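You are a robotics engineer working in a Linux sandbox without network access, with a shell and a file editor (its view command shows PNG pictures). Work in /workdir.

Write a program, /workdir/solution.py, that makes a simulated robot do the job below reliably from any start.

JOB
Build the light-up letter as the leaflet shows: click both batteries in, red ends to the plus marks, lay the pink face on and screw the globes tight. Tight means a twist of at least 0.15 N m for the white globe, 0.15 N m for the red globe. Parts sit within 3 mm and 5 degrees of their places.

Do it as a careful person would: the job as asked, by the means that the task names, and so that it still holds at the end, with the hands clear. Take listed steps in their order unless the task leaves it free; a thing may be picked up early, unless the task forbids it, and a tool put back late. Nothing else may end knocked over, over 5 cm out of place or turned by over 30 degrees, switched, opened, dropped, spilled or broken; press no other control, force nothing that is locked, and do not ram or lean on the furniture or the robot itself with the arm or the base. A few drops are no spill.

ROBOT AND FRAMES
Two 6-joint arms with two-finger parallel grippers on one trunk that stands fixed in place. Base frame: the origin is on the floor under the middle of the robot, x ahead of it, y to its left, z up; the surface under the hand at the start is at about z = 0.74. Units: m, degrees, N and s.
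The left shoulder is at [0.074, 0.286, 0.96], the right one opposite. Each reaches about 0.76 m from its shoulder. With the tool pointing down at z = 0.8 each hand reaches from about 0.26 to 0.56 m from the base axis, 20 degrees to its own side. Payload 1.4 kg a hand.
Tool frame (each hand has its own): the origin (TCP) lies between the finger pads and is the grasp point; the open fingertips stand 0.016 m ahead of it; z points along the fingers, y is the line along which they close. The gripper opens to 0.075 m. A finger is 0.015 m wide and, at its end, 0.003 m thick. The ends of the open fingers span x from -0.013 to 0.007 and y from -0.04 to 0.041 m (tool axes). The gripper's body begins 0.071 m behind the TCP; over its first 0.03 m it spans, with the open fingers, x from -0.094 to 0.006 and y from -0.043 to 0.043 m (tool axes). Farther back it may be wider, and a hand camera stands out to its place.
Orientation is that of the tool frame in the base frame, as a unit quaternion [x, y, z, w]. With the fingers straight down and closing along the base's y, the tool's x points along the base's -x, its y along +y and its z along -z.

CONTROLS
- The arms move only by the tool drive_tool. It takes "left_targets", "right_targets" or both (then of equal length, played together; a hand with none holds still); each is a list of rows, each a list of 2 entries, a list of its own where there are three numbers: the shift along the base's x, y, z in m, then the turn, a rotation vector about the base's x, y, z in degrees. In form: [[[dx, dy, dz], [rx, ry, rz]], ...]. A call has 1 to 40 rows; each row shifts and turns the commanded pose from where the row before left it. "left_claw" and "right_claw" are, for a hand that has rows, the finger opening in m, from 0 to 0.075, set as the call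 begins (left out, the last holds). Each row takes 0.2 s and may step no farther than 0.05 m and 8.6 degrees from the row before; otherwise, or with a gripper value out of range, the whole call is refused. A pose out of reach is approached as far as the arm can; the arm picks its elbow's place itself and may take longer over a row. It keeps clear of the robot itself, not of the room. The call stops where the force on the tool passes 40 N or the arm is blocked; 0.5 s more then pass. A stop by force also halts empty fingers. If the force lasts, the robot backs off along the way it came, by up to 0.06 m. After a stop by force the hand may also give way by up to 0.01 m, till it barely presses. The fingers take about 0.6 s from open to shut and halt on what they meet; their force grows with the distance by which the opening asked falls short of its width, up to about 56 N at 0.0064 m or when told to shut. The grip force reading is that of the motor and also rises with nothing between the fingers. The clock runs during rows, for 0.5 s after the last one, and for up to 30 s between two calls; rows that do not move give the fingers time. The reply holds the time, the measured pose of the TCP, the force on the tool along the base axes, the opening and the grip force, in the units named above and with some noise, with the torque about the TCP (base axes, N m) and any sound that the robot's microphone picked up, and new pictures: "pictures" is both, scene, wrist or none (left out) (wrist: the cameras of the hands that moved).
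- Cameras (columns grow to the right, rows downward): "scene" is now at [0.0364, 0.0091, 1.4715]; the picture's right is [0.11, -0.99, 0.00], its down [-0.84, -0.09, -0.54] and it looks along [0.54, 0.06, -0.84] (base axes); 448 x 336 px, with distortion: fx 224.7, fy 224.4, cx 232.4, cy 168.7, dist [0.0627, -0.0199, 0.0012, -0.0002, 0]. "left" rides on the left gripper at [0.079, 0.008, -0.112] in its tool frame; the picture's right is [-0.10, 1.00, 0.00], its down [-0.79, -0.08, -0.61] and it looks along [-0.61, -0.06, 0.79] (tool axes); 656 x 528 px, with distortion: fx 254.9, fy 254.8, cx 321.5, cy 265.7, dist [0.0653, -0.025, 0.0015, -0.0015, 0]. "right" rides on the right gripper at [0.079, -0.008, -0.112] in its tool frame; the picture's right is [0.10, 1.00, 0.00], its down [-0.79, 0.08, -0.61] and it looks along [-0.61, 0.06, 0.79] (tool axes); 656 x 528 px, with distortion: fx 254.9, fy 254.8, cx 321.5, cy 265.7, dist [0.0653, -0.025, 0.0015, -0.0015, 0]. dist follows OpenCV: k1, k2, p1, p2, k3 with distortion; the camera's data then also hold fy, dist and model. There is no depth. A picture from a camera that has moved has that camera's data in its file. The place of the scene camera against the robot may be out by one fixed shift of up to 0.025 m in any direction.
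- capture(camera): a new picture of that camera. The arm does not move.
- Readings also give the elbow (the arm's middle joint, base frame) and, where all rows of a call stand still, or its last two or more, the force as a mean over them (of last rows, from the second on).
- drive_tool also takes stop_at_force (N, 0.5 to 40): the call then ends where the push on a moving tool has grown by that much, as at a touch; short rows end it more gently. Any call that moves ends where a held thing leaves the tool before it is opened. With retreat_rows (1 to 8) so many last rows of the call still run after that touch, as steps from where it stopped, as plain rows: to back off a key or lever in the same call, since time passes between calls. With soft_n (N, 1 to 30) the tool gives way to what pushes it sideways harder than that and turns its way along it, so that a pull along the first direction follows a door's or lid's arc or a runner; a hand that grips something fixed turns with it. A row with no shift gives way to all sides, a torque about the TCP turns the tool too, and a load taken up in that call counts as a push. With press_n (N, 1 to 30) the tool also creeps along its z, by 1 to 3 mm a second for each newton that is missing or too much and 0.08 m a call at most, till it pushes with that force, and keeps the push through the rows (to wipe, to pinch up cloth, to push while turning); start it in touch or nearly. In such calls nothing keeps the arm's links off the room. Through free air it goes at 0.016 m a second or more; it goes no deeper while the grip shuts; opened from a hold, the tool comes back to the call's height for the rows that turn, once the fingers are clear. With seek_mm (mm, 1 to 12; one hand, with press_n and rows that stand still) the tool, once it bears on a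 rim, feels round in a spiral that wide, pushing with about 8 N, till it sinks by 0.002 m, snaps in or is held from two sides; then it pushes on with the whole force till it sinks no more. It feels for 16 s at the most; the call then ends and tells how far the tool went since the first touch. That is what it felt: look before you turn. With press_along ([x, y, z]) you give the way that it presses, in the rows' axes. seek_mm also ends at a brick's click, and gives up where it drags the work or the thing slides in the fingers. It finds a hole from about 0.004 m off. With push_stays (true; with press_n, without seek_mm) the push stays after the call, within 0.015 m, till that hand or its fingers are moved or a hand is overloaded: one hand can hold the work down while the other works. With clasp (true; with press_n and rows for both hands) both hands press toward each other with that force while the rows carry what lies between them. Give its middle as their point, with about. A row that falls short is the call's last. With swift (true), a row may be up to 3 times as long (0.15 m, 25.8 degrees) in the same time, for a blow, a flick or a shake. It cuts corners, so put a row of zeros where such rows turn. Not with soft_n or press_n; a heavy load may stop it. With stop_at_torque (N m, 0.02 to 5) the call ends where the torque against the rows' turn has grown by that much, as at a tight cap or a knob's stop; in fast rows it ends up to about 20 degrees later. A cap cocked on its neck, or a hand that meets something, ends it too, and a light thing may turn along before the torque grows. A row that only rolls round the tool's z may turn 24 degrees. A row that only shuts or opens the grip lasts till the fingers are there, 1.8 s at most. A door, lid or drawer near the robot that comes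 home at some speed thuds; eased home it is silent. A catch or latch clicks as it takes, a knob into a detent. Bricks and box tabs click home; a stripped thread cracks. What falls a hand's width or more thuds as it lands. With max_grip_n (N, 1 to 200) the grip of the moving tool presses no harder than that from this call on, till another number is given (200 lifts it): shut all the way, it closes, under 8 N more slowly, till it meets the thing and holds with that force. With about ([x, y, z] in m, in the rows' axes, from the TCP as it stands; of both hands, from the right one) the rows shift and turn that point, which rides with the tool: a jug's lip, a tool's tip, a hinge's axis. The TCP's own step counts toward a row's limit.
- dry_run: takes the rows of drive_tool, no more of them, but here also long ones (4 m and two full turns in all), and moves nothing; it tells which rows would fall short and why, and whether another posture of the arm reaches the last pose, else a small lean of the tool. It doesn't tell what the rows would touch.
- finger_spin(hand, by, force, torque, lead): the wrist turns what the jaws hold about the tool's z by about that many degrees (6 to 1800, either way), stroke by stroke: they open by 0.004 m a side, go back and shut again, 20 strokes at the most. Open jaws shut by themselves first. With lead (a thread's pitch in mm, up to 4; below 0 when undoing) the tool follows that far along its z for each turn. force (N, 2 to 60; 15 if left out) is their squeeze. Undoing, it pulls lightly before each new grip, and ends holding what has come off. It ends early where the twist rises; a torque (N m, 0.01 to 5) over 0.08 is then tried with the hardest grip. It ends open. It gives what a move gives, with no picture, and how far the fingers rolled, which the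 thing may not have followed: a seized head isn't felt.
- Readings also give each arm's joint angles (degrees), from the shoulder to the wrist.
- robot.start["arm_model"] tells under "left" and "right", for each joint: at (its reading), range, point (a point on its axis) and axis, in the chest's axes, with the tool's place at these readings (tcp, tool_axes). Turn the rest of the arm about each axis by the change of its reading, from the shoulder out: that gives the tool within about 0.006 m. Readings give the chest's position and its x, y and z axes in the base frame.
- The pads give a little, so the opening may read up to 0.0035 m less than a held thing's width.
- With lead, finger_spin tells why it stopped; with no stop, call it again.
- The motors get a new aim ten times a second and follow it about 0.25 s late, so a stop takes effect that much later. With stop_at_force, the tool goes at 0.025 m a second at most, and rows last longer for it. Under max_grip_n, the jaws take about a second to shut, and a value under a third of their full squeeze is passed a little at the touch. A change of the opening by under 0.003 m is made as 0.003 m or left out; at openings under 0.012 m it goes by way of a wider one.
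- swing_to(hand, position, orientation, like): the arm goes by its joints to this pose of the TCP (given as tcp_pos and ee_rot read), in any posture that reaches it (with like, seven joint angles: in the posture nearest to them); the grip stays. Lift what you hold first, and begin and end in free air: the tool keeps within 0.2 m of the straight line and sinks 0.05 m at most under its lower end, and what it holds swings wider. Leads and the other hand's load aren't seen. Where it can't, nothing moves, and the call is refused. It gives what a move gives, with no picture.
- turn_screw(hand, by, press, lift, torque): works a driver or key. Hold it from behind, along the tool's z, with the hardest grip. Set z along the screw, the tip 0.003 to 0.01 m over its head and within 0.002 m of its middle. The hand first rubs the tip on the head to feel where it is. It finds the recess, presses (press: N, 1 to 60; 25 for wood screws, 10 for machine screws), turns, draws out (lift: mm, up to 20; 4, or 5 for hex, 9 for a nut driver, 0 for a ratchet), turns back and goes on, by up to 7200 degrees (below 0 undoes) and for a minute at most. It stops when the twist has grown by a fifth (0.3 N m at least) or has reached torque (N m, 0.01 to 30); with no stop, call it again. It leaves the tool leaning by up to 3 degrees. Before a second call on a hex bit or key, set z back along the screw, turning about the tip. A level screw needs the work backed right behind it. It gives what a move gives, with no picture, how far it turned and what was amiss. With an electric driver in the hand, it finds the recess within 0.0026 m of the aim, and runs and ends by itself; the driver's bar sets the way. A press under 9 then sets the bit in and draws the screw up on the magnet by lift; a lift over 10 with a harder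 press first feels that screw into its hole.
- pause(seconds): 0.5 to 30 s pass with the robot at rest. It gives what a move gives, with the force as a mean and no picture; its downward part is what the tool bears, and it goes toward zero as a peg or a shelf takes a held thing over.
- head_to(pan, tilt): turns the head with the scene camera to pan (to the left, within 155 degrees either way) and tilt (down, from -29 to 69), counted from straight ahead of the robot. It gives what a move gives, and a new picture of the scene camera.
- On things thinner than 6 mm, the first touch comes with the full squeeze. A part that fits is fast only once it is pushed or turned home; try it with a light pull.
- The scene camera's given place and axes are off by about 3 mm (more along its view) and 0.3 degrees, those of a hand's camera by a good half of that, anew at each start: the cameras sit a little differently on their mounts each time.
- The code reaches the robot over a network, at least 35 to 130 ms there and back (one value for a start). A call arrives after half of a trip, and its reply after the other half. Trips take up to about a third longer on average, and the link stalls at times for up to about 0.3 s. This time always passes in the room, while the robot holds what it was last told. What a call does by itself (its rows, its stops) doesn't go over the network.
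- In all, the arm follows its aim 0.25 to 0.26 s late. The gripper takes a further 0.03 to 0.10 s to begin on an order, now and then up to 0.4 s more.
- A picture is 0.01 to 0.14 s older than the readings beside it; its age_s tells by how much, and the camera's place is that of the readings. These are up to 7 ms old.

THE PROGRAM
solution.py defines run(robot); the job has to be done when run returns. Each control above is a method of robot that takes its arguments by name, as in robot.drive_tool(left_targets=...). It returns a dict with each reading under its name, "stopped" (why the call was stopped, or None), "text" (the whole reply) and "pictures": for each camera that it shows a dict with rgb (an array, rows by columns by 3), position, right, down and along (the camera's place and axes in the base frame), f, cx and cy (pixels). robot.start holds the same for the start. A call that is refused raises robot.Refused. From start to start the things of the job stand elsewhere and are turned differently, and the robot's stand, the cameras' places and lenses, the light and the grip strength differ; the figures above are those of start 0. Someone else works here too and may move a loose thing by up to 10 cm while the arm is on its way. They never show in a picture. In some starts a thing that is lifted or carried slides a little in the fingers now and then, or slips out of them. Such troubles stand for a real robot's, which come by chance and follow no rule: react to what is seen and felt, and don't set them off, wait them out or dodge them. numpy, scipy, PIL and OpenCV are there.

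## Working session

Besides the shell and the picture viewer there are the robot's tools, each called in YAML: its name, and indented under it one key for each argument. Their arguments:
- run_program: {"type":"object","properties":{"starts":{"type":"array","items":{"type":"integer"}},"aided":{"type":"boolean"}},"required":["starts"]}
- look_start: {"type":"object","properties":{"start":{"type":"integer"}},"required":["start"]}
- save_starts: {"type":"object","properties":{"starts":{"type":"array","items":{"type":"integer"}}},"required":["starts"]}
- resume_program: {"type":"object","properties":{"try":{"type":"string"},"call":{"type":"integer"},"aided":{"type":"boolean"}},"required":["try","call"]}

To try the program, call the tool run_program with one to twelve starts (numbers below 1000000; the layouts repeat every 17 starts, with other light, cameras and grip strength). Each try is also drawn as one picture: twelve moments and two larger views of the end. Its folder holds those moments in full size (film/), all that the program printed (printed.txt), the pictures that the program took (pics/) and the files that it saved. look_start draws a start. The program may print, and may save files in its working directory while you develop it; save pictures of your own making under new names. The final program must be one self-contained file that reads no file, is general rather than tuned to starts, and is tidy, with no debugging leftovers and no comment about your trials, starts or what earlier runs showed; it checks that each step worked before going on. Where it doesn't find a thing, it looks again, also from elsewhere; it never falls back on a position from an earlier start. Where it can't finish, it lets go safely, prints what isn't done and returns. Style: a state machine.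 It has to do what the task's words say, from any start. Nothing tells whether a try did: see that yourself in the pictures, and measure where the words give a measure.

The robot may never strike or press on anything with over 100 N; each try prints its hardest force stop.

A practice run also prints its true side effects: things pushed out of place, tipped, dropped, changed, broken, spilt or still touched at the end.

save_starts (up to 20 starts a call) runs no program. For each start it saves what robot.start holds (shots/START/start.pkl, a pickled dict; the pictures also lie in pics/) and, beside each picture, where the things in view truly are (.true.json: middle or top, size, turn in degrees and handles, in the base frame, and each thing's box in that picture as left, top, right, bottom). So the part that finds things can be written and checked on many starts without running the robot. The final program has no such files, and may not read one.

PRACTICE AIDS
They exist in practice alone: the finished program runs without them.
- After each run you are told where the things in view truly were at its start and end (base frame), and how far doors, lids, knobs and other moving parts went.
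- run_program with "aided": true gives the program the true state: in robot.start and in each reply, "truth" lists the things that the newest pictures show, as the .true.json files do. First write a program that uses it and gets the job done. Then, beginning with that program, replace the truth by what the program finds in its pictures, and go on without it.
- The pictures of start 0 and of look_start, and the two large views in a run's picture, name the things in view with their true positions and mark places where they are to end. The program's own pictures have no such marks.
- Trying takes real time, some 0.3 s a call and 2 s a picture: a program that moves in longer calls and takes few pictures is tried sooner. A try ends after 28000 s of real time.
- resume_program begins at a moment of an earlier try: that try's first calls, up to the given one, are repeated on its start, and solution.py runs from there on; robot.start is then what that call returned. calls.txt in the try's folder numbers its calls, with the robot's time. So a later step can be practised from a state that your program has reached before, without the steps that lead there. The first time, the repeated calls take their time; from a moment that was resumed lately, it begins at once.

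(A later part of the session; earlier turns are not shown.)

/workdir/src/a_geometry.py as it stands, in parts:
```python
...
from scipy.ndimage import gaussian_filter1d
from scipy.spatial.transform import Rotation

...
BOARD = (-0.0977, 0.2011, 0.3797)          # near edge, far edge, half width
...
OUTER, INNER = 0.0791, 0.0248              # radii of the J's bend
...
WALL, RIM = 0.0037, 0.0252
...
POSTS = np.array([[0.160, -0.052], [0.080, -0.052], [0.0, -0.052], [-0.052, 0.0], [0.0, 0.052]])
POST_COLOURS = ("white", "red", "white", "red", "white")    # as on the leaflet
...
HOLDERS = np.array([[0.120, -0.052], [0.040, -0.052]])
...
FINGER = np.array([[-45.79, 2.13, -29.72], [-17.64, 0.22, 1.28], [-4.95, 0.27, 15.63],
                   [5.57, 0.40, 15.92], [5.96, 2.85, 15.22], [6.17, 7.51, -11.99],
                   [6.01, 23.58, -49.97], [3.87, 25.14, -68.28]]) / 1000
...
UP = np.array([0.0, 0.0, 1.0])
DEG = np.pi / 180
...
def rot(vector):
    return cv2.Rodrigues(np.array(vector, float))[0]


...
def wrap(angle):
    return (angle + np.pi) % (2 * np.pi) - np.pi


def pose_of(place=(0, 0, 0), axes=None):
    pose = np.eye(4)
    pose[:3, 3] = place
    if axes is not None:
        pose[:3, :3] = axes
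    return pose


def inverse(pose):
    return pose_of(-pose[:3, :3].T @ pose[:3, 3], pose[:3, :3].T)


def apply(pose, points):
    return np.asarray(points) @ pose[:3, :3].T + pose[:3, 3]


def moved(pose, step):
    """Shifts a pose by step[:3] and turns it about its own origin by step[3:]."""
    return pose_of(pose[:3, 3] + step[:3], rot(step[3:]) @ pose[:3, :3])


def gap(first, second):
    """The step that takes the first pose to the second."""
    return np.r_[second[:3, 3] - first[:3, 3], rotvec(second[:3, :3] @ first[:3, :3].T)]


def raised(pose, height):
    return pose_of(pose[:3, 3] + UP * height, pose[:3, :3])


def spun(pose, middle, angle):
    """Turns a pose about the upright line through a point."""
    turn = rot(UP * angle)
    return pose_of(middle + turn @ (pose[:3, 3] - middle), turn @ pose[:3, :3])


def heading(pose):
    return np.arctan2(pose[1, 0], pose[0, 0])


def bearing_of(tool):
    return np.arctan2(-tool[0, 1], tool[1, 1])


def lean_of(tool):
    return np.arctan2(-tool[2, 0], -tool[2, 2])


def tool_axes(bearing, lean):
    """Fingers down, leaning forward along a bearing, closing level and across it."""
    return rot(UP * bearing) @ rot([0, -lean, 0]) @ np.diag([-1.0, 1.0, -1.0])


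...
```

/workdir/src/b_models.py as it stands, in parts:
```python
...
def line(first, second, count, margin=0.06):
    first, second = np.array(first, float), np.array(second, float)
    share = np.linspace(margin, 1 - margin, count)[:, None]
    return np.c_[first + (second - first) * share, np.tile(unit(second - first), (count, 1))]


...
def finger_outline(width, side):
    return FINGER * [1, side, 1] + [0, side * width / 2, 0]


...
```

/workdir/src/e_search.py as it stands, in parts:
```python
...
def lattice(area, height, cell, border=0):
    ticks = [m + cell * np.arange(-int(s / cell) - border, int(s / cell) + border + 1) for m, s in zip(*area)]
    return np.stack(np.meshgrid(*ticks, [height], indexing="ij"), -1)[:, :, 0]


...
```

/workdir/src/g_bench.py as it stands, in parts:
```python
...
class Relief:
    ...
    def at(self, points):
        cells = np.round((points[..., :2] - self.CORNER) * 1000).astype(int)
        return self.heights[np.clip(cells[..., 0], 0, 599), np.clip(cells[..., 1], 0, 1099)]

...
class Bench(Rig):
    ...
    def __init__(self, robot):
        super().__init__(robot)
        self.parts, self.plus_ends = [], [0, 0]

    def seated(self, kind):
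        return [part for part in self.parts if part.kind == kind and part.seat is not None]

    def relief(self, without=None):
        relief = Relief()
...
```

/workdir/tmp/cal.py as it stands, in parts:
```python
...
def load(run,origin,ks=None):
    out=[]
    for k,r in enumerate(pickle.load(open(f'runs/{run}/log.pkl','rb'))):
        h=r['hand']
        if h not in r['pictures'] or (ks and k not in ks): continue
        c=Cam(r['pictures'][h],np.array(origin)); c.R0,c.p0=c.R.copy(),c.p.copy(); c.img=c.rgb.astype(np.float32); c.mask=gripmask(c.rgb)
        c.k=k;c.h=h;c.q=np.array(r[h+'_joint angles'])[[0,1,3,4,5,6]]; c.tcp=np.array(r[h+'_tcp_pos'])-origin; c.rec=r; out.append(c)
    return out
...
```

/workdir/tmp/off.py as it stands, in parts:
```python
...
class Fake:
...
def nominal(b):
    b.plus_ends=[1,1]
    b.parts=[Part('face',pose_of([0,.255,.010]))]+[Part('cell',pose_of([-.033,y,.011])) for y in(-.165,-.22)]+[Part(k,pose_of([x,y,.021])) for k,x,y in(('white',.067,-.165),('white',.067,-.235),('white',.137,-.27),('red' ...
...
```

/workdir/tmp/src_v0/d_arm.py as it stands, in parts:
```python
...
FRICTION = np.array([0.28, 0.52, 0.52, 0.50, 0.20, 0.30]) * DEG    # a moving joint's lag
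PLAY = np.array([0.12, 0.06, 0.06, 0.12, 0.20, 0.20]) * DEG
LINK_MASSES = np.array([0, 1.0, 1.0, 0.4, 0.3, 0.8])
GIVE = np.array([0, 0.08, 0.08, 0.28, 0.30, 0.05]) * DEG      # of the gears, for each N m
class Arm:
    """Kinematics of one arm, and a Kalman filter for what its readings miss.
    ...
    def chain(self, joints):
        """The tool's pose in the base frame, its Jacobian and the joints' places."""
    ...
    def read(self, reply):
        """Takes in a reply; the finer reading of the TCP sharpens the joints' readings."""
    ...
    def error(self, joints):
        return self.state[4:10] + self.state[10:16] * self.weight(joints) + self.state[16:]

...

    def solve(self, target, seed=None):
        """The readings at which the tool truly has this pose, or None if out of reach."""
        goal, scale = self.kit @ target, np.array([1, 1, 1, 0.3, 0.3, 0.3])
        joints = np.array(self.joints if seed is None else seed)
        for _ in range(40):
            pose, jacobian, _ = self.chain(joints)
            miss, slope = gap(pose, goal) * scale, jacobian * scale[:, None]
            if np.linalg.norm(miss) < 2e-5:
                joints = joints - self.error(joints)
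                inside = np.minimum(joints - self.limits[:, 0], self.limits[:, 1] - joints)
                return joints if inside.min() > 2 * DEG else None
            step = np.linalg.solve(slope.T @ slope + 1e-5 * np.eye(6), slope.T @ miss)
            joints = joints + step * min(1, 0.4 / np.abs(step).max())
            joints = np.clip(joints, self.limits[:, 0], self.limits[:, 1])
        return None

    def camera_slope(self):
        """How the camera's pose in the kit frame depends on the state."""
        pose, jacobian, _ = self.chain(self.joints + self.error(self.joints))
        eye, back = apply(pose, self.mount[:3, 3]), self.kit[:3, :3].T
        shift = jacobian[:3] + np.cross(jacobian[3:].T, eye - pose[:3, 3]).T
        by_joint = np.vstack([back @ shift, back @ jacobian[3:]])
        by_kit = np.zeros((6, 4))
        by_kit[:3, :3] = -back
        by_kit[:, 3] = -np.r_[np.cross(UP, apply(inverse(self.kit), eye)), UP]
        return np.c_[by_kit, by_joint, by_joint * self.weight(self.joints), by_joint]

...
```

```bash
cd /workdir
python3 - <<'E'
p='/workdir/src/d_arm.py'; s=open(p).read()
s=s.replace('''LINK_MASSES =''','''STIFFNESS = np.array([80.0, 80.0, 80.0, 10.0, 10.0, 10.0])         # N m for each radian of lag
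LINK_MASSES =''')
s=s.replace('''        joints = np.array(self.joints if seed is None else seed)
        for _ in range(40):
            pose, jacobian, _ = self.chain(joints)
            miss, slope = gap(pose, goal) * scale, jacobian * scale[:, None]
            if np.linalg.norm(miss) < 2e-5:
                joints = joints - self.error(joints)
                inside = np.minimum(joints - self.limits[:, 0], self.limits[:, 1] - joints)
                return joints if inside.min() > 2 * DEG else None
            step''','''        if seed is None:
            azimuth = heading_of(goal[:2, 3] - self.pivots[0, :2])
            roll = np.clip(wrap(azimuth - bearing_of(goal)), *self.limits[5])
            seed = [azimuth, 40 * DEG, 80 * DEG, 60 * DEG - lean_of(goal), 90 * DEG, roll]
        joints, last = np.array(seed), np.inf
        for _ in range(30):
            pose, jacobian, _ = self.chain(joints)
            miss, slope = gap(pose, goal) * scale, jacobian * scale[:, None]
            if np.linalg.norm(miss) < 2e-5:
                joints = joints - self.error(joints)
                inside = np.minimum(joints - self.limits[:, 0], self.limits[:, 1] - joints)
                return joints if inside.min() > margin and self.clears_trunk(goal) else None
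            if np.linalg.norm(miss) > 0.97 * last:
                return None
            last = np.linalg.norm(miss)
            step''')
s=s.replace("def solve(self, target, seed=None):","def solve(self, target, seed=None, margin=1.5 * DEG):")
s=s.replace('''    def camera_slope(self):''','''    def clears_trunk(self, goal):
        eye = apply(goal, self.mount[:3, 3])
        return (goal[0, 3] > 0.235 or goal[2, 3] > 0.9) and (eye[0] > 0.2 or eye[2] > 0.88)

    def outward(self, place):
        """The bearing from the shoulder to a place in the kit frame."""
        return heading_of(place[:2] - apply(inverse(self.kit), self.pivots[0])[:2])

    def bearing_down(self, joints, force):
        """The command under which the tool, held at these joints, presses straight down."""
        return joints - force * self.chain(joints)[1][2] / STIFFNESS

    def camera_slope(self):''')
open(p,'w').write(s)
p='/workdir/src/a_geometry.py'; s=open(p).read()
s=s.replace('''def heading(pose):
    return np.arctan2(pose[1, 0], pose[0, 0])
''','''def heading_of(vector):
    return np.arctan2(vector[1], vector[0])


def heading(pose):
    return heading_of(pose[:, 0])
''')
open(p,'w').write(s)
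E
cat > src/f_rig.py <<'E'
# ---------------------------------------------------------------- moving

class Setback(Exception):
    """A step did not work out."""


class Rig:
    """The robot, driven in joint space through its Cartesian rows."""

    def __init__(self, robot):
        self.robot, self.reply = robot, robot.start
        self.arms = {side: Arm(robot.start, side) for side in ("left", "right")}
        self.sounds = ""

    def take(self, reply):
        self.reply = reply
        self.sounds += "".join(text for text in reply["text"].splitlines() if text.startswith("heard"))
        for arm in self.arms.values():
            arm.read(reply)
        return reply

    def play(self, arm, track, width=None, **options):
        """Commands these joint angles, one to a row.  Gives the reason of a stop, if any."""
        rows, pose = [], arm.chain(arm.aim)[0]
        for joints in track:
            following = arm.chain(joints)[0]
            step, pose = gap(pose, following), following
            parts = int(max(np.linalg.norm(step[:3]) / 0.045, np.linalg.norm(step[3:]) / (8.3 * DEG))) + 1
            rows += [[(step[:3] / parts).tolist(), (step[3:] / parts / DEG).tolist()]] * parts
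        if width is not None:
            options[arm.side + "_claw"] = float(width)
        for begin in range(0, len(rows), 40):
            options[arm.side + "_targets"] = rows[begin:begin + 40]
            reply = self.take(self.robot.drive_tool(**options))
            if reply["stopped"] or "out of reach" in reply["text"]:
                arm.aim = arm.joints
                return reply["stopped"] or "out of reach"
        arm.aim = np.array(track[-1])
        return None

    @staticmethod
    def track(arm, targets, pace=0.03):
        """The joint angles along straight lines from where the arm is through these poses."""
        joints, pose, track = arm.joints, arm.tool(), []
        for target in targets:
            step = gap(pose, target)
            count = int(max(np.linalg.norm(step[:3]) / pace, np.linalg.norm(step[3:]) / (7 * DEG))) + 1
            for k in range(1, count + 1):
                solved = arm.solve(moved(pose, step * k / count), joints)
                if solved is not None:
                    joints = solved
                    track.append(joints)
                elif k == count:
                    raise Setback("a pose is out of reach")
            pose = target
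        return track

    def drive(self, arm, track, width=None, **options):
        stop = self.play(arm, [joints + arm.bias for joints in track], width, **options)
        if stop:
            raise Setback("the arm was stopped: " + str(stop))

    def move(self, arm, *targets, width=None, pace=0.03):
        self.drive(arm, self.track(arm, targets, pace), width)

    def work_fingers(self, arm, width, force=200):
        self.play(arm, [arm.aim], width, max_grip_n=force)

    @staticmethod
    def wiggle(joints, size=1.0, count=8):
        """A dying swing of every joint, which leaves it in the middle of its friction."""
        sway = FRICTION * np.array([2.6, 1.9, -1.9, 1.9, 3.0, 3.0]) * size
        return [joints + sway * (-1) ** k * (1 - k / count) for k in range(count + 1)]

    def settle(self, arm, *targets, within=0.001, tries=5, pace=0.02):
        """Moves through free air to a pose, and closely as seen from above."""
        track = self.track(arm, targets, pace)
        goal = track[-1]
        for attempt in range(tries):
            self.drive(arm, track + self.wiggle(goal, (-1) ** attempt))
            lag = goal - arm.joints
            arm.bias = arm.bias + np.clip(lag - 0.5 * np.clip(lag, -FRICTION, FRICTION), -3 * DEG, 3 * DEG)
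            miss = gap(arm.tool(), targets[-1])[:3] * [1, 1, 0.4]
            if np.linalg.norm(miss) < within:
                break
            track = []

    @staticmethod
    def lead(arm, track):
        """A short track, with those joints that have far to go led against their friction."""
        way = np.clip((track[-1] - arm.joints) / (2 * FRICTION), -1, 1)
        return [joints + 0.6 * way * FRICTION for joints in track]

    def stroke(self, arm, *targets, pace=0.005):
        """A short straight move from a settled pose."""
        self.drive(arm, self.lead(arm, self.track(arm, targets, pace)))

    def press(self, arm, target, force, rows=6):
        """Goes down to a pose and then bears down there with a rising force."""
        track = self.lead(arm, self.track(arm, [target], 0.004))
        self.drive(arm, track + [arm.bearing_down(track[-1], f) for f in np.linspace(0, force, rows + 1)[1:]])

    def relax(self, arm):
        """Takes the load off whatever the tool is bearing on."""
        self.drive(arm, [arm.joints] * 2)


E
cat > src/h_plan.py <<'E'


# ---------------------------------------------------------------- planning

LEANS = np.array([0, 10, 20, 30, 38, 45]) * DEG
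OPENINGS = {"cell": 0.034, "face": 0.075, "white": 0.055, "red": 0.055}      # to take a part
PARTINGS = {"cell": 0.024, "face": 0.068, "white": 0.046, "red": 0.046}      # to let go of it
WIDTHS = {"cell": 0.0135, "face": 0.0535, "white": 0.0325, "red": 0.0325}    # as read when held
HOVERS = {"cell": 0.012, "face": 0.012, "white": 0.030, "red": 0.030}        # fingers clear of it
GLOBE_IN_HAND = np.array([0, 0, 0.003])
CELL_SEAT, GLOBE_START, GLOBE_SEAT = 0.0148, 0.0625, 0.0560                  # heights of their middles
BACKDROP = BOARD[1] + 0.03                                                   # the leaflet stands behind


def seats_of(kind):
    if kind in ("cell", "face"):
        return list(range(len(HOLDERS) if kind == "cell" else 1))
    return [post for post, colour in enumerate(POST_COLOURS) if colour == kind]


def hand_shape(arm, width):
    """Points on the fingers, the gripper's body and the camera, each with the room it needs below."""
    points = []
    for side in (-1, 1):
        corners = finger_outline(width, side)
        rim = np.vstack([line(a, b, 6, 0)[:, :3] for a, b in zip(corners, corners[1:])])
        points += [np.c_[rim + [0, side * y, 0], np.zeros(len(rim))] for y in (0, 0.004)]
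    body = lattice(((-0.044, 0), (0.051, 0.046)), -0.071, 0.01).reshape(-1, 3)
    camera = [apply(arm.mount, lattice(((0, 0), (0.022, 0.022)), z, 0.0105).reshape(-1, 3)) for z in (0.004, -0.022)]
    bulk = np.vstack([body] + camera)
    return np.vstack(points + [np.c_[bulk, np.full(len(bulk), 0.008)]])


def has_room(relief, shape, tool):
    points = apply(tool, shape[:, :3])
    return points[:, 0].max() < BACKDROP and (points[:, 2] - shape[:, 3] > relief.at(points)).all()


def pinch(point, bearing, lean, depth):
    """The tool pose whose pads are centred on a point and reach this far below it."""
    ahead, _, height = (FINGER @ tool_axes(0, lean).T).T
    tip = height.argmin()
    level = height[tip] + depth
    middle = (np.interp(level, height[tip::-1], ahead[tip::-1]) + np.interp(level, height[tip:], ahead[tip:])) / 2
    return pose_of(point - rot(UP * bearing) @ [middle, 0, level], tool_axes(bearing, lean))


def clasp(middle, bearing, lean):
    """The tool pose that holds a globe."""
    axes = tool_axes(bearing, lean)
    return pose_of(middle - axes @ GLOBE_IN_HAND, axes)


def grips(arm, part):
    """Tool poses that take a part where it lies, each with a cost, the best first."""
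    middle, outward, options = part.pose[:3, 3], arm.outward(part.pose[:3, 3]), []
    for lean in LEANS:
        if part.kind == "cell":
            options += [(0, pinch(middle, heading(part.pose) + flip, lean, 0.0048)) for flip in (0, np.pi)]
        elif part.kind == "face":
            bend = (OUTER + INNER) / 2
            spots = [(0, [0.032, -bend, 0.005], 0)]
            spots += [(1 + a / 40, rot(UP * -a * DEG) @ [0, -bend, 0.005], -a * DEG) for a in (20, 45, 90, 160)]
            options += [(cost, pinch(apply(part.pose, spot), heading(part.pose) + way + flip, lean, 0.0035))
                        for cost, spot, way in spots for flip in (0, np.pi)]
        else:
            options += [(0, clasp(middle, outward + turn * DEG, lean)) for turn in (0, -25, 25, -55, 55, -90, 90)]
    costs = [cost + abs(lean_of(tool) / DEG - 12) / 10 + abs(wrap(bearing_of(tool) - outward)) for cost, tool in options]
    return sorted(zip(costs, (tool for _, tool in options)), key=lambda option: option[0])


def strain(arm, tool, rise):
    """The cost of the arm's posture at a pose; infinite if it cannot come down to it."""
    joints = arm.solve(tool, margin=5 * DEG)
    if joints is None or arm.solve(raised(tool, rise), joints, 4 * DEG) is None:
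        return np.inf
    return max(0, 50 - joints[2] / DEG) / 12 + abs(joints[5]) / 2


def sweep(arm, tool, middle, relief, most=110 * DEG):
    """The least and the greatest bearing to which the tool can be spun about a post."""
    shape, outward, ends = hand_shape(arm, PARTINGS["white"]), arm.outward(middle), []
    for way in (-1, 1):
        joints, end = None, None
        for bearing in outward + way * np.arange(0, most, 6 * DEG):
            pose = spun(tool, middle, bearing - bearing_of(tool))
            joints = arm.solve(pose, joints, 6 * DEG)
            if joints is None or not has_room(relief, shape, pose):
                break
            end = bearing
        ends.append(end)
    return (outward, outward) if None in ends else tuple(ends)


class Plan:
    """How one arm is to take a part and where it is to put it."""

    def __init__(self, cost, arm, part, grip, goal, seat=None):
        self.cost, self.arm, self.part, self.goal, self.seat = cost, arm, part, goal, seat
        self.grip = inverse(part.pose) @ grip                 # the tool's pose in the part's frame


class Planner(Bench):
    """Chooses arms, grips and places."""

    def seat_pose(self, kind, seat):
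        if kind == "face":
            return pose_of(UP * RIM)
        if kind == "cell":
            return pose_of(np.r_[HOLDERS[seat], CELL_SEAT], rot(UP * np.arccos(self.plus_ends[seat])))
        return pose_of(np.r_[POSTS[seat], GLOBE_START])

    def feasible_grips(self, arm, part):
        relief, shape = self.relief(without=part), hand_shape(arm, OPENINGS[part.kind])
        options = [(cost + strain(arm, tool, 0.04), tool) for cost, tool in grips(arm, part)
                   if has_room(relief, shape, tool)]
        return sorted((option for option in options if option[0] < np.inf), key=lambda option: option[0])

    def placing(self, arm, part, grip, goal, relief):
        """The cost of putting a part held like this at a goal, and the goal with its heading settled."""
        tool = goal @ inverse(part.pose) @ grip
        if part.kind in POST_COLOURS:
            low, high = sweep(arm, tool, goal[:3, 3], relief, 45 * DEG)
            if high - low < 20 * DEG:
                return np.inf, goal
            goal = spun(goal, goal[:3, 3], (low + 3 * high) / 4 - bearing_of(tool))
            tool = goal @ inverse(part.pose) @ grip
        if not has_room(relief, hand_shape(arm, PARTINGS[part.kind]), tool):
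            return np.inf, goal
        return strain(arm, tool, 0.04), goal

    def best_plan(self, part, options, goal, seat=None):
        best, relief = Plan(np.inf, None, part, part.pose, goal), self.relief(without=part)
        for arm, feasible in options.items():
            for cost, grip in feasible:
                if cost < best.cost:
                    more, settled = self.placing(arm, part, grip, goal, relief)
                    if cost + more < best.cost:
                        best = Plan(cost + more, arm, part, grip, settled, seat)
        return best

    def plan(self, kind):
        """Shares the loose parts of a kind out among its free seats and gives the first move."""
        parts, seats = self.loose(kind), self.free_seats(kind)
        options = [{arm: self.feasible_grips(arm, part) for arm in self.arms.values()} for part in parts]
        plans = [[self.best_plan(part, feasible, self.seat_pose(kind, seat), seat)
                  for part, feasible in zip(parts, options)] for seat in seats]
        pairs = zip(*linear_sum_assignment([[min(plan.cost, 100) for plan in row] for row in plans]))
        for seat, part in pairs:
            if plans[seat][part].arm:
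                return plans[seat][part]
        raise Setback("no way was found to bring a part to its place")

    def free_seats(self, kind):
        taken = [part.seat for part in self.seated(kind)]
        return [seat for seat in seats_of(kind) if seat not in taken]

    def screwing(self, globe):
        """The arm, the lean and the range of bearings that turn a globe best."""
        middle, relief, options = globe.pose[:3, 3], self.relief(without=globe), []
        for arm in self.arms.values():
            for lean in LEANS:
                low, high = sweep(arm, clasp(middle, 0, lean), middle, relief, 92 * DEG)
                merit = high - low - 1.5 * lean + 0.6 * (arm is self.arm)
                options += [(merit, arm, lean, low, high)] * int(high - low > 20 * DEG)
        if not options:
            raise Setback("a globe cannot be reached")
        return max(options, key=lambda option: option[0])[1:]
E
sed -i 's/^from scipy.spatial.transform import Rotation/from scipy.optimize import linear_sum_assignment\nfrom scipy.spatial.transform import Rotation/' src/a_geometry.py
python3 - <<'E'
p='/workdir/src/g_bench.py'; s=open(p).read()
s=s.replace('''        self.parts, self.plus_ends = [], [0, 0]
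''','''        self.parts, self.plus_ends = [], [0, 0]
        self.arm = None                                       # the arm at work

    def loose(self, kind):
        return [part for part in self.parts if part.kind == kind and part.seat is None and part.in_hand is None]
''')
open(p,'w').write(s)
E
cat > tmp/t9.py <<'E'
from off import *
for n in (0,1,2,3,5,7,8,9,10,11,13,16):
    st=pickle.load(open('/workdir/shots/%d/start.pkl'%n,'rb')); b=Planner(Fake(st)); nominal(b)
    sh=[t for t in json.load(open('/workdir/shots/%d/pics/000_scene.true.json'%n))['things'] if 'shell' in t['name']][0]['centre']
    for a in b.arms.values(): a.state[:3]=[sh[0]-.0515,sh[1],.749]
    t0=time.time(); out=[]
    for kind in ('cell','cell','face','white','white','white','red','red'):
        try: p=b.plan(kind)
        except Setback as e: out.append(kind+' NONE'); continue
        G=p.part.pose@p.grip
        s='%s%d %s l%d b%d c%.1f'%(kind[0],p.seat,p.arm.side[0],round(lean_of(G)/DEG),bearing_of(G)/DEG,p.cost)
        p.part.seat=p.seat; p.part.pose=p.goal.copy(); b.arm=p.arm
        if kind in POST_COLOURS:
            p.part.pose[2,3]=GLOBE_SEAT; a,l,lo,hi=b.screwing(p.part); s+=' [%s %d %d]'%(a.side[0],round(l/DEG),round((hi-lo)/DEG))
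        out.append(s)
    print(n,'%.0fs'%(time.time()-t0),' | '.join(out))
E
cd tmp; python3 t9.py
```

```text
0 3s c0 r l30 b0 c2.4 | c1 r l10 b0 c1.0 | f0 l l20 b0 c1.4 | w0 r l38 b4 c2.8 [r 45 108] | w2 r l10 b9 c0.4 [r 0 180] | w4 r l20 b17 c1.0 [l 0 180] | r1 r l20 b11 c1.0 [r 20 156] | r3 r l10 b0 c0.4 [r 0 180]
1 2s c0 r l30 b0 c2.3 | c1 r l20 b0 c1.4 | f0 l l30 b-20 c3.7 | w0 r l45 b0 c3.5 [r 45 84] | w2 r l10 b2 c0.4 [r 10 180] | w4 r l20 b10 c1.0 [l 10 180] | r1 r l30 b6 c2.0 [r 30 132] | r3 r l10 b-5 c0.4 [r 0 180]
2 3s c0 l l30 b0 c3.3 | c1 l l10 b0 c1.6 | f0 l l10 b0 c0.6 | w0 l l38 b-43 c2.8 [l 45 108] | w2 r l20 b15 c1.0 [l 0 180] | w4 l l30 b-38 c2.0 [l 0 180] | r1 r l30 b21 c2.3 [l 20 168] | r3 r l20 b13 c1.0 [l 0 180]
3 3s c0 r l10 b0 c0.9 | c1 r l10 b0 c0.6 | f0 l l20 b0 c1.8 | w0 r l30 b-1 c2.0 [r 30 156] | w2 r l10 b13 c0.4 [r 0 180] | w4 r l10 b3 c0.4 [r 0 180] | r1 r l10 b-6 c0.4 [r 0 180] | r3 r l10 b7 c0.4 [r 0 180]
5 3s c0 r l20 b0 c2.1 | c1 r l10 b0 c1.4 | f0 l l10 b0 c0.6 | w0 l l30 b-45 c2.0 [l 45 132] | w2 r l10 b10 c0.4 [r 0 180] | w4 r l20 b17 c1.0 [l 0 180] | r1 r l20 b7 c1.0 [r 10 180] | r3 r l10 b18 c0.4 [r 0 180]
7 3s c0 l l20 b0 c2.0 | c1 l l10 b0 c1.6 | f0 l l10 b0 c0.8 | w0 l l30 b-39 c2.0 [l 45 132] | w2 r l30 b20 c2.0 [l 0 180] | w4 l l20 b-34 c1.0 [l 0 180] | r1 l l38 b-33 c2.8 [l 10 180] | r3 r l30 b18 c2.0 [l 0 180]
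8 3s c0 l l30 b0 c3.3 | c1 r l20 b0 c1.7 | f0 l l10 b0 c0.8 | w0 l l38 b-41 c3.0 [l 45 96] | w2 r l10 b15 c0.4 [r 10 180] | w4 r l30 b9 c2.0 [l 0 180] | r1 r l30 b17 c2.0 [r 45 144] | r3 r l10 b6 c0.4 [r 10 180]
9 3s c0 r l20 b0 c1.5 | c1 r l10 b0 c1.2 | f0 l l10 b0 c0.8 | w0 r l30 b4 c2.0 [r 45 144] | w2 r l10 b10 c0.4 [r 0 180] | w4 r l10 b19 c0.4 [r 10 180] | r1 r l10 b0 c0.4 [r 10 180] | r3 r l10 b13 c0.4 [r 0 180]
10 3s c0 r l10 b0 c1.5 | c1 r l10 b0 c1.3 | f0 l l10 b0 c0.7 | w0 r l30 b12 c2.0 [r 30 138] | w2 r l10 b19 c0.4 [r 0 180] | w4 r l10 b29 c0.5 [r 10 180] | r1 r l10 b20 c0.4 [r 0 180] | r3 r l10 b8 c0.4 [r 0 180]
11 3s c0 r l0 b0 c2.4 | c1 r l0 b0 c2.1 | f0 l l10 b0 c0.9 | w0 l l30 b-56 c2.0 [l 30 144] | w2 r l10 b6 c0.4 [r 0 180] | w4 r l10 b13 c0.4 [r 0 180] | r1 r l10 b0 c0.4 [r 0 180] | r3 r l10 b16 c0.4 [r 0 180]
13 3s c0 l l10 b0 c1.9 | c1 r l10 b0 c1.6 | f0 l l10 b0 c0.8 | w0 r l30 b26 c2.0 [l 30 162] | w2 r l10 b18 c0.4 [r 0 180] | w4 l l10 b-45 c0.4 [l 0 180] | r1 r l20 b16 c1.0 [r 10 180] | r3 r l10 b26 c0.4 [r 0 180]
16 3s c0 r l10 b0 c0.7 | c1 r l10 b0 c1.0 | f0 l l10 b0 c1.1 | w0 r l30 b-1 c2.0 [r 30 168] | w2 r l10 b15 c0.4 [r 0 180] | w4 r l10 b4 c0.4 [r 0 180] | r1 r l10 b8 c0.4 [r 0 180] | r3 r l10 b-7 c0.4 [r 0 180]
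```

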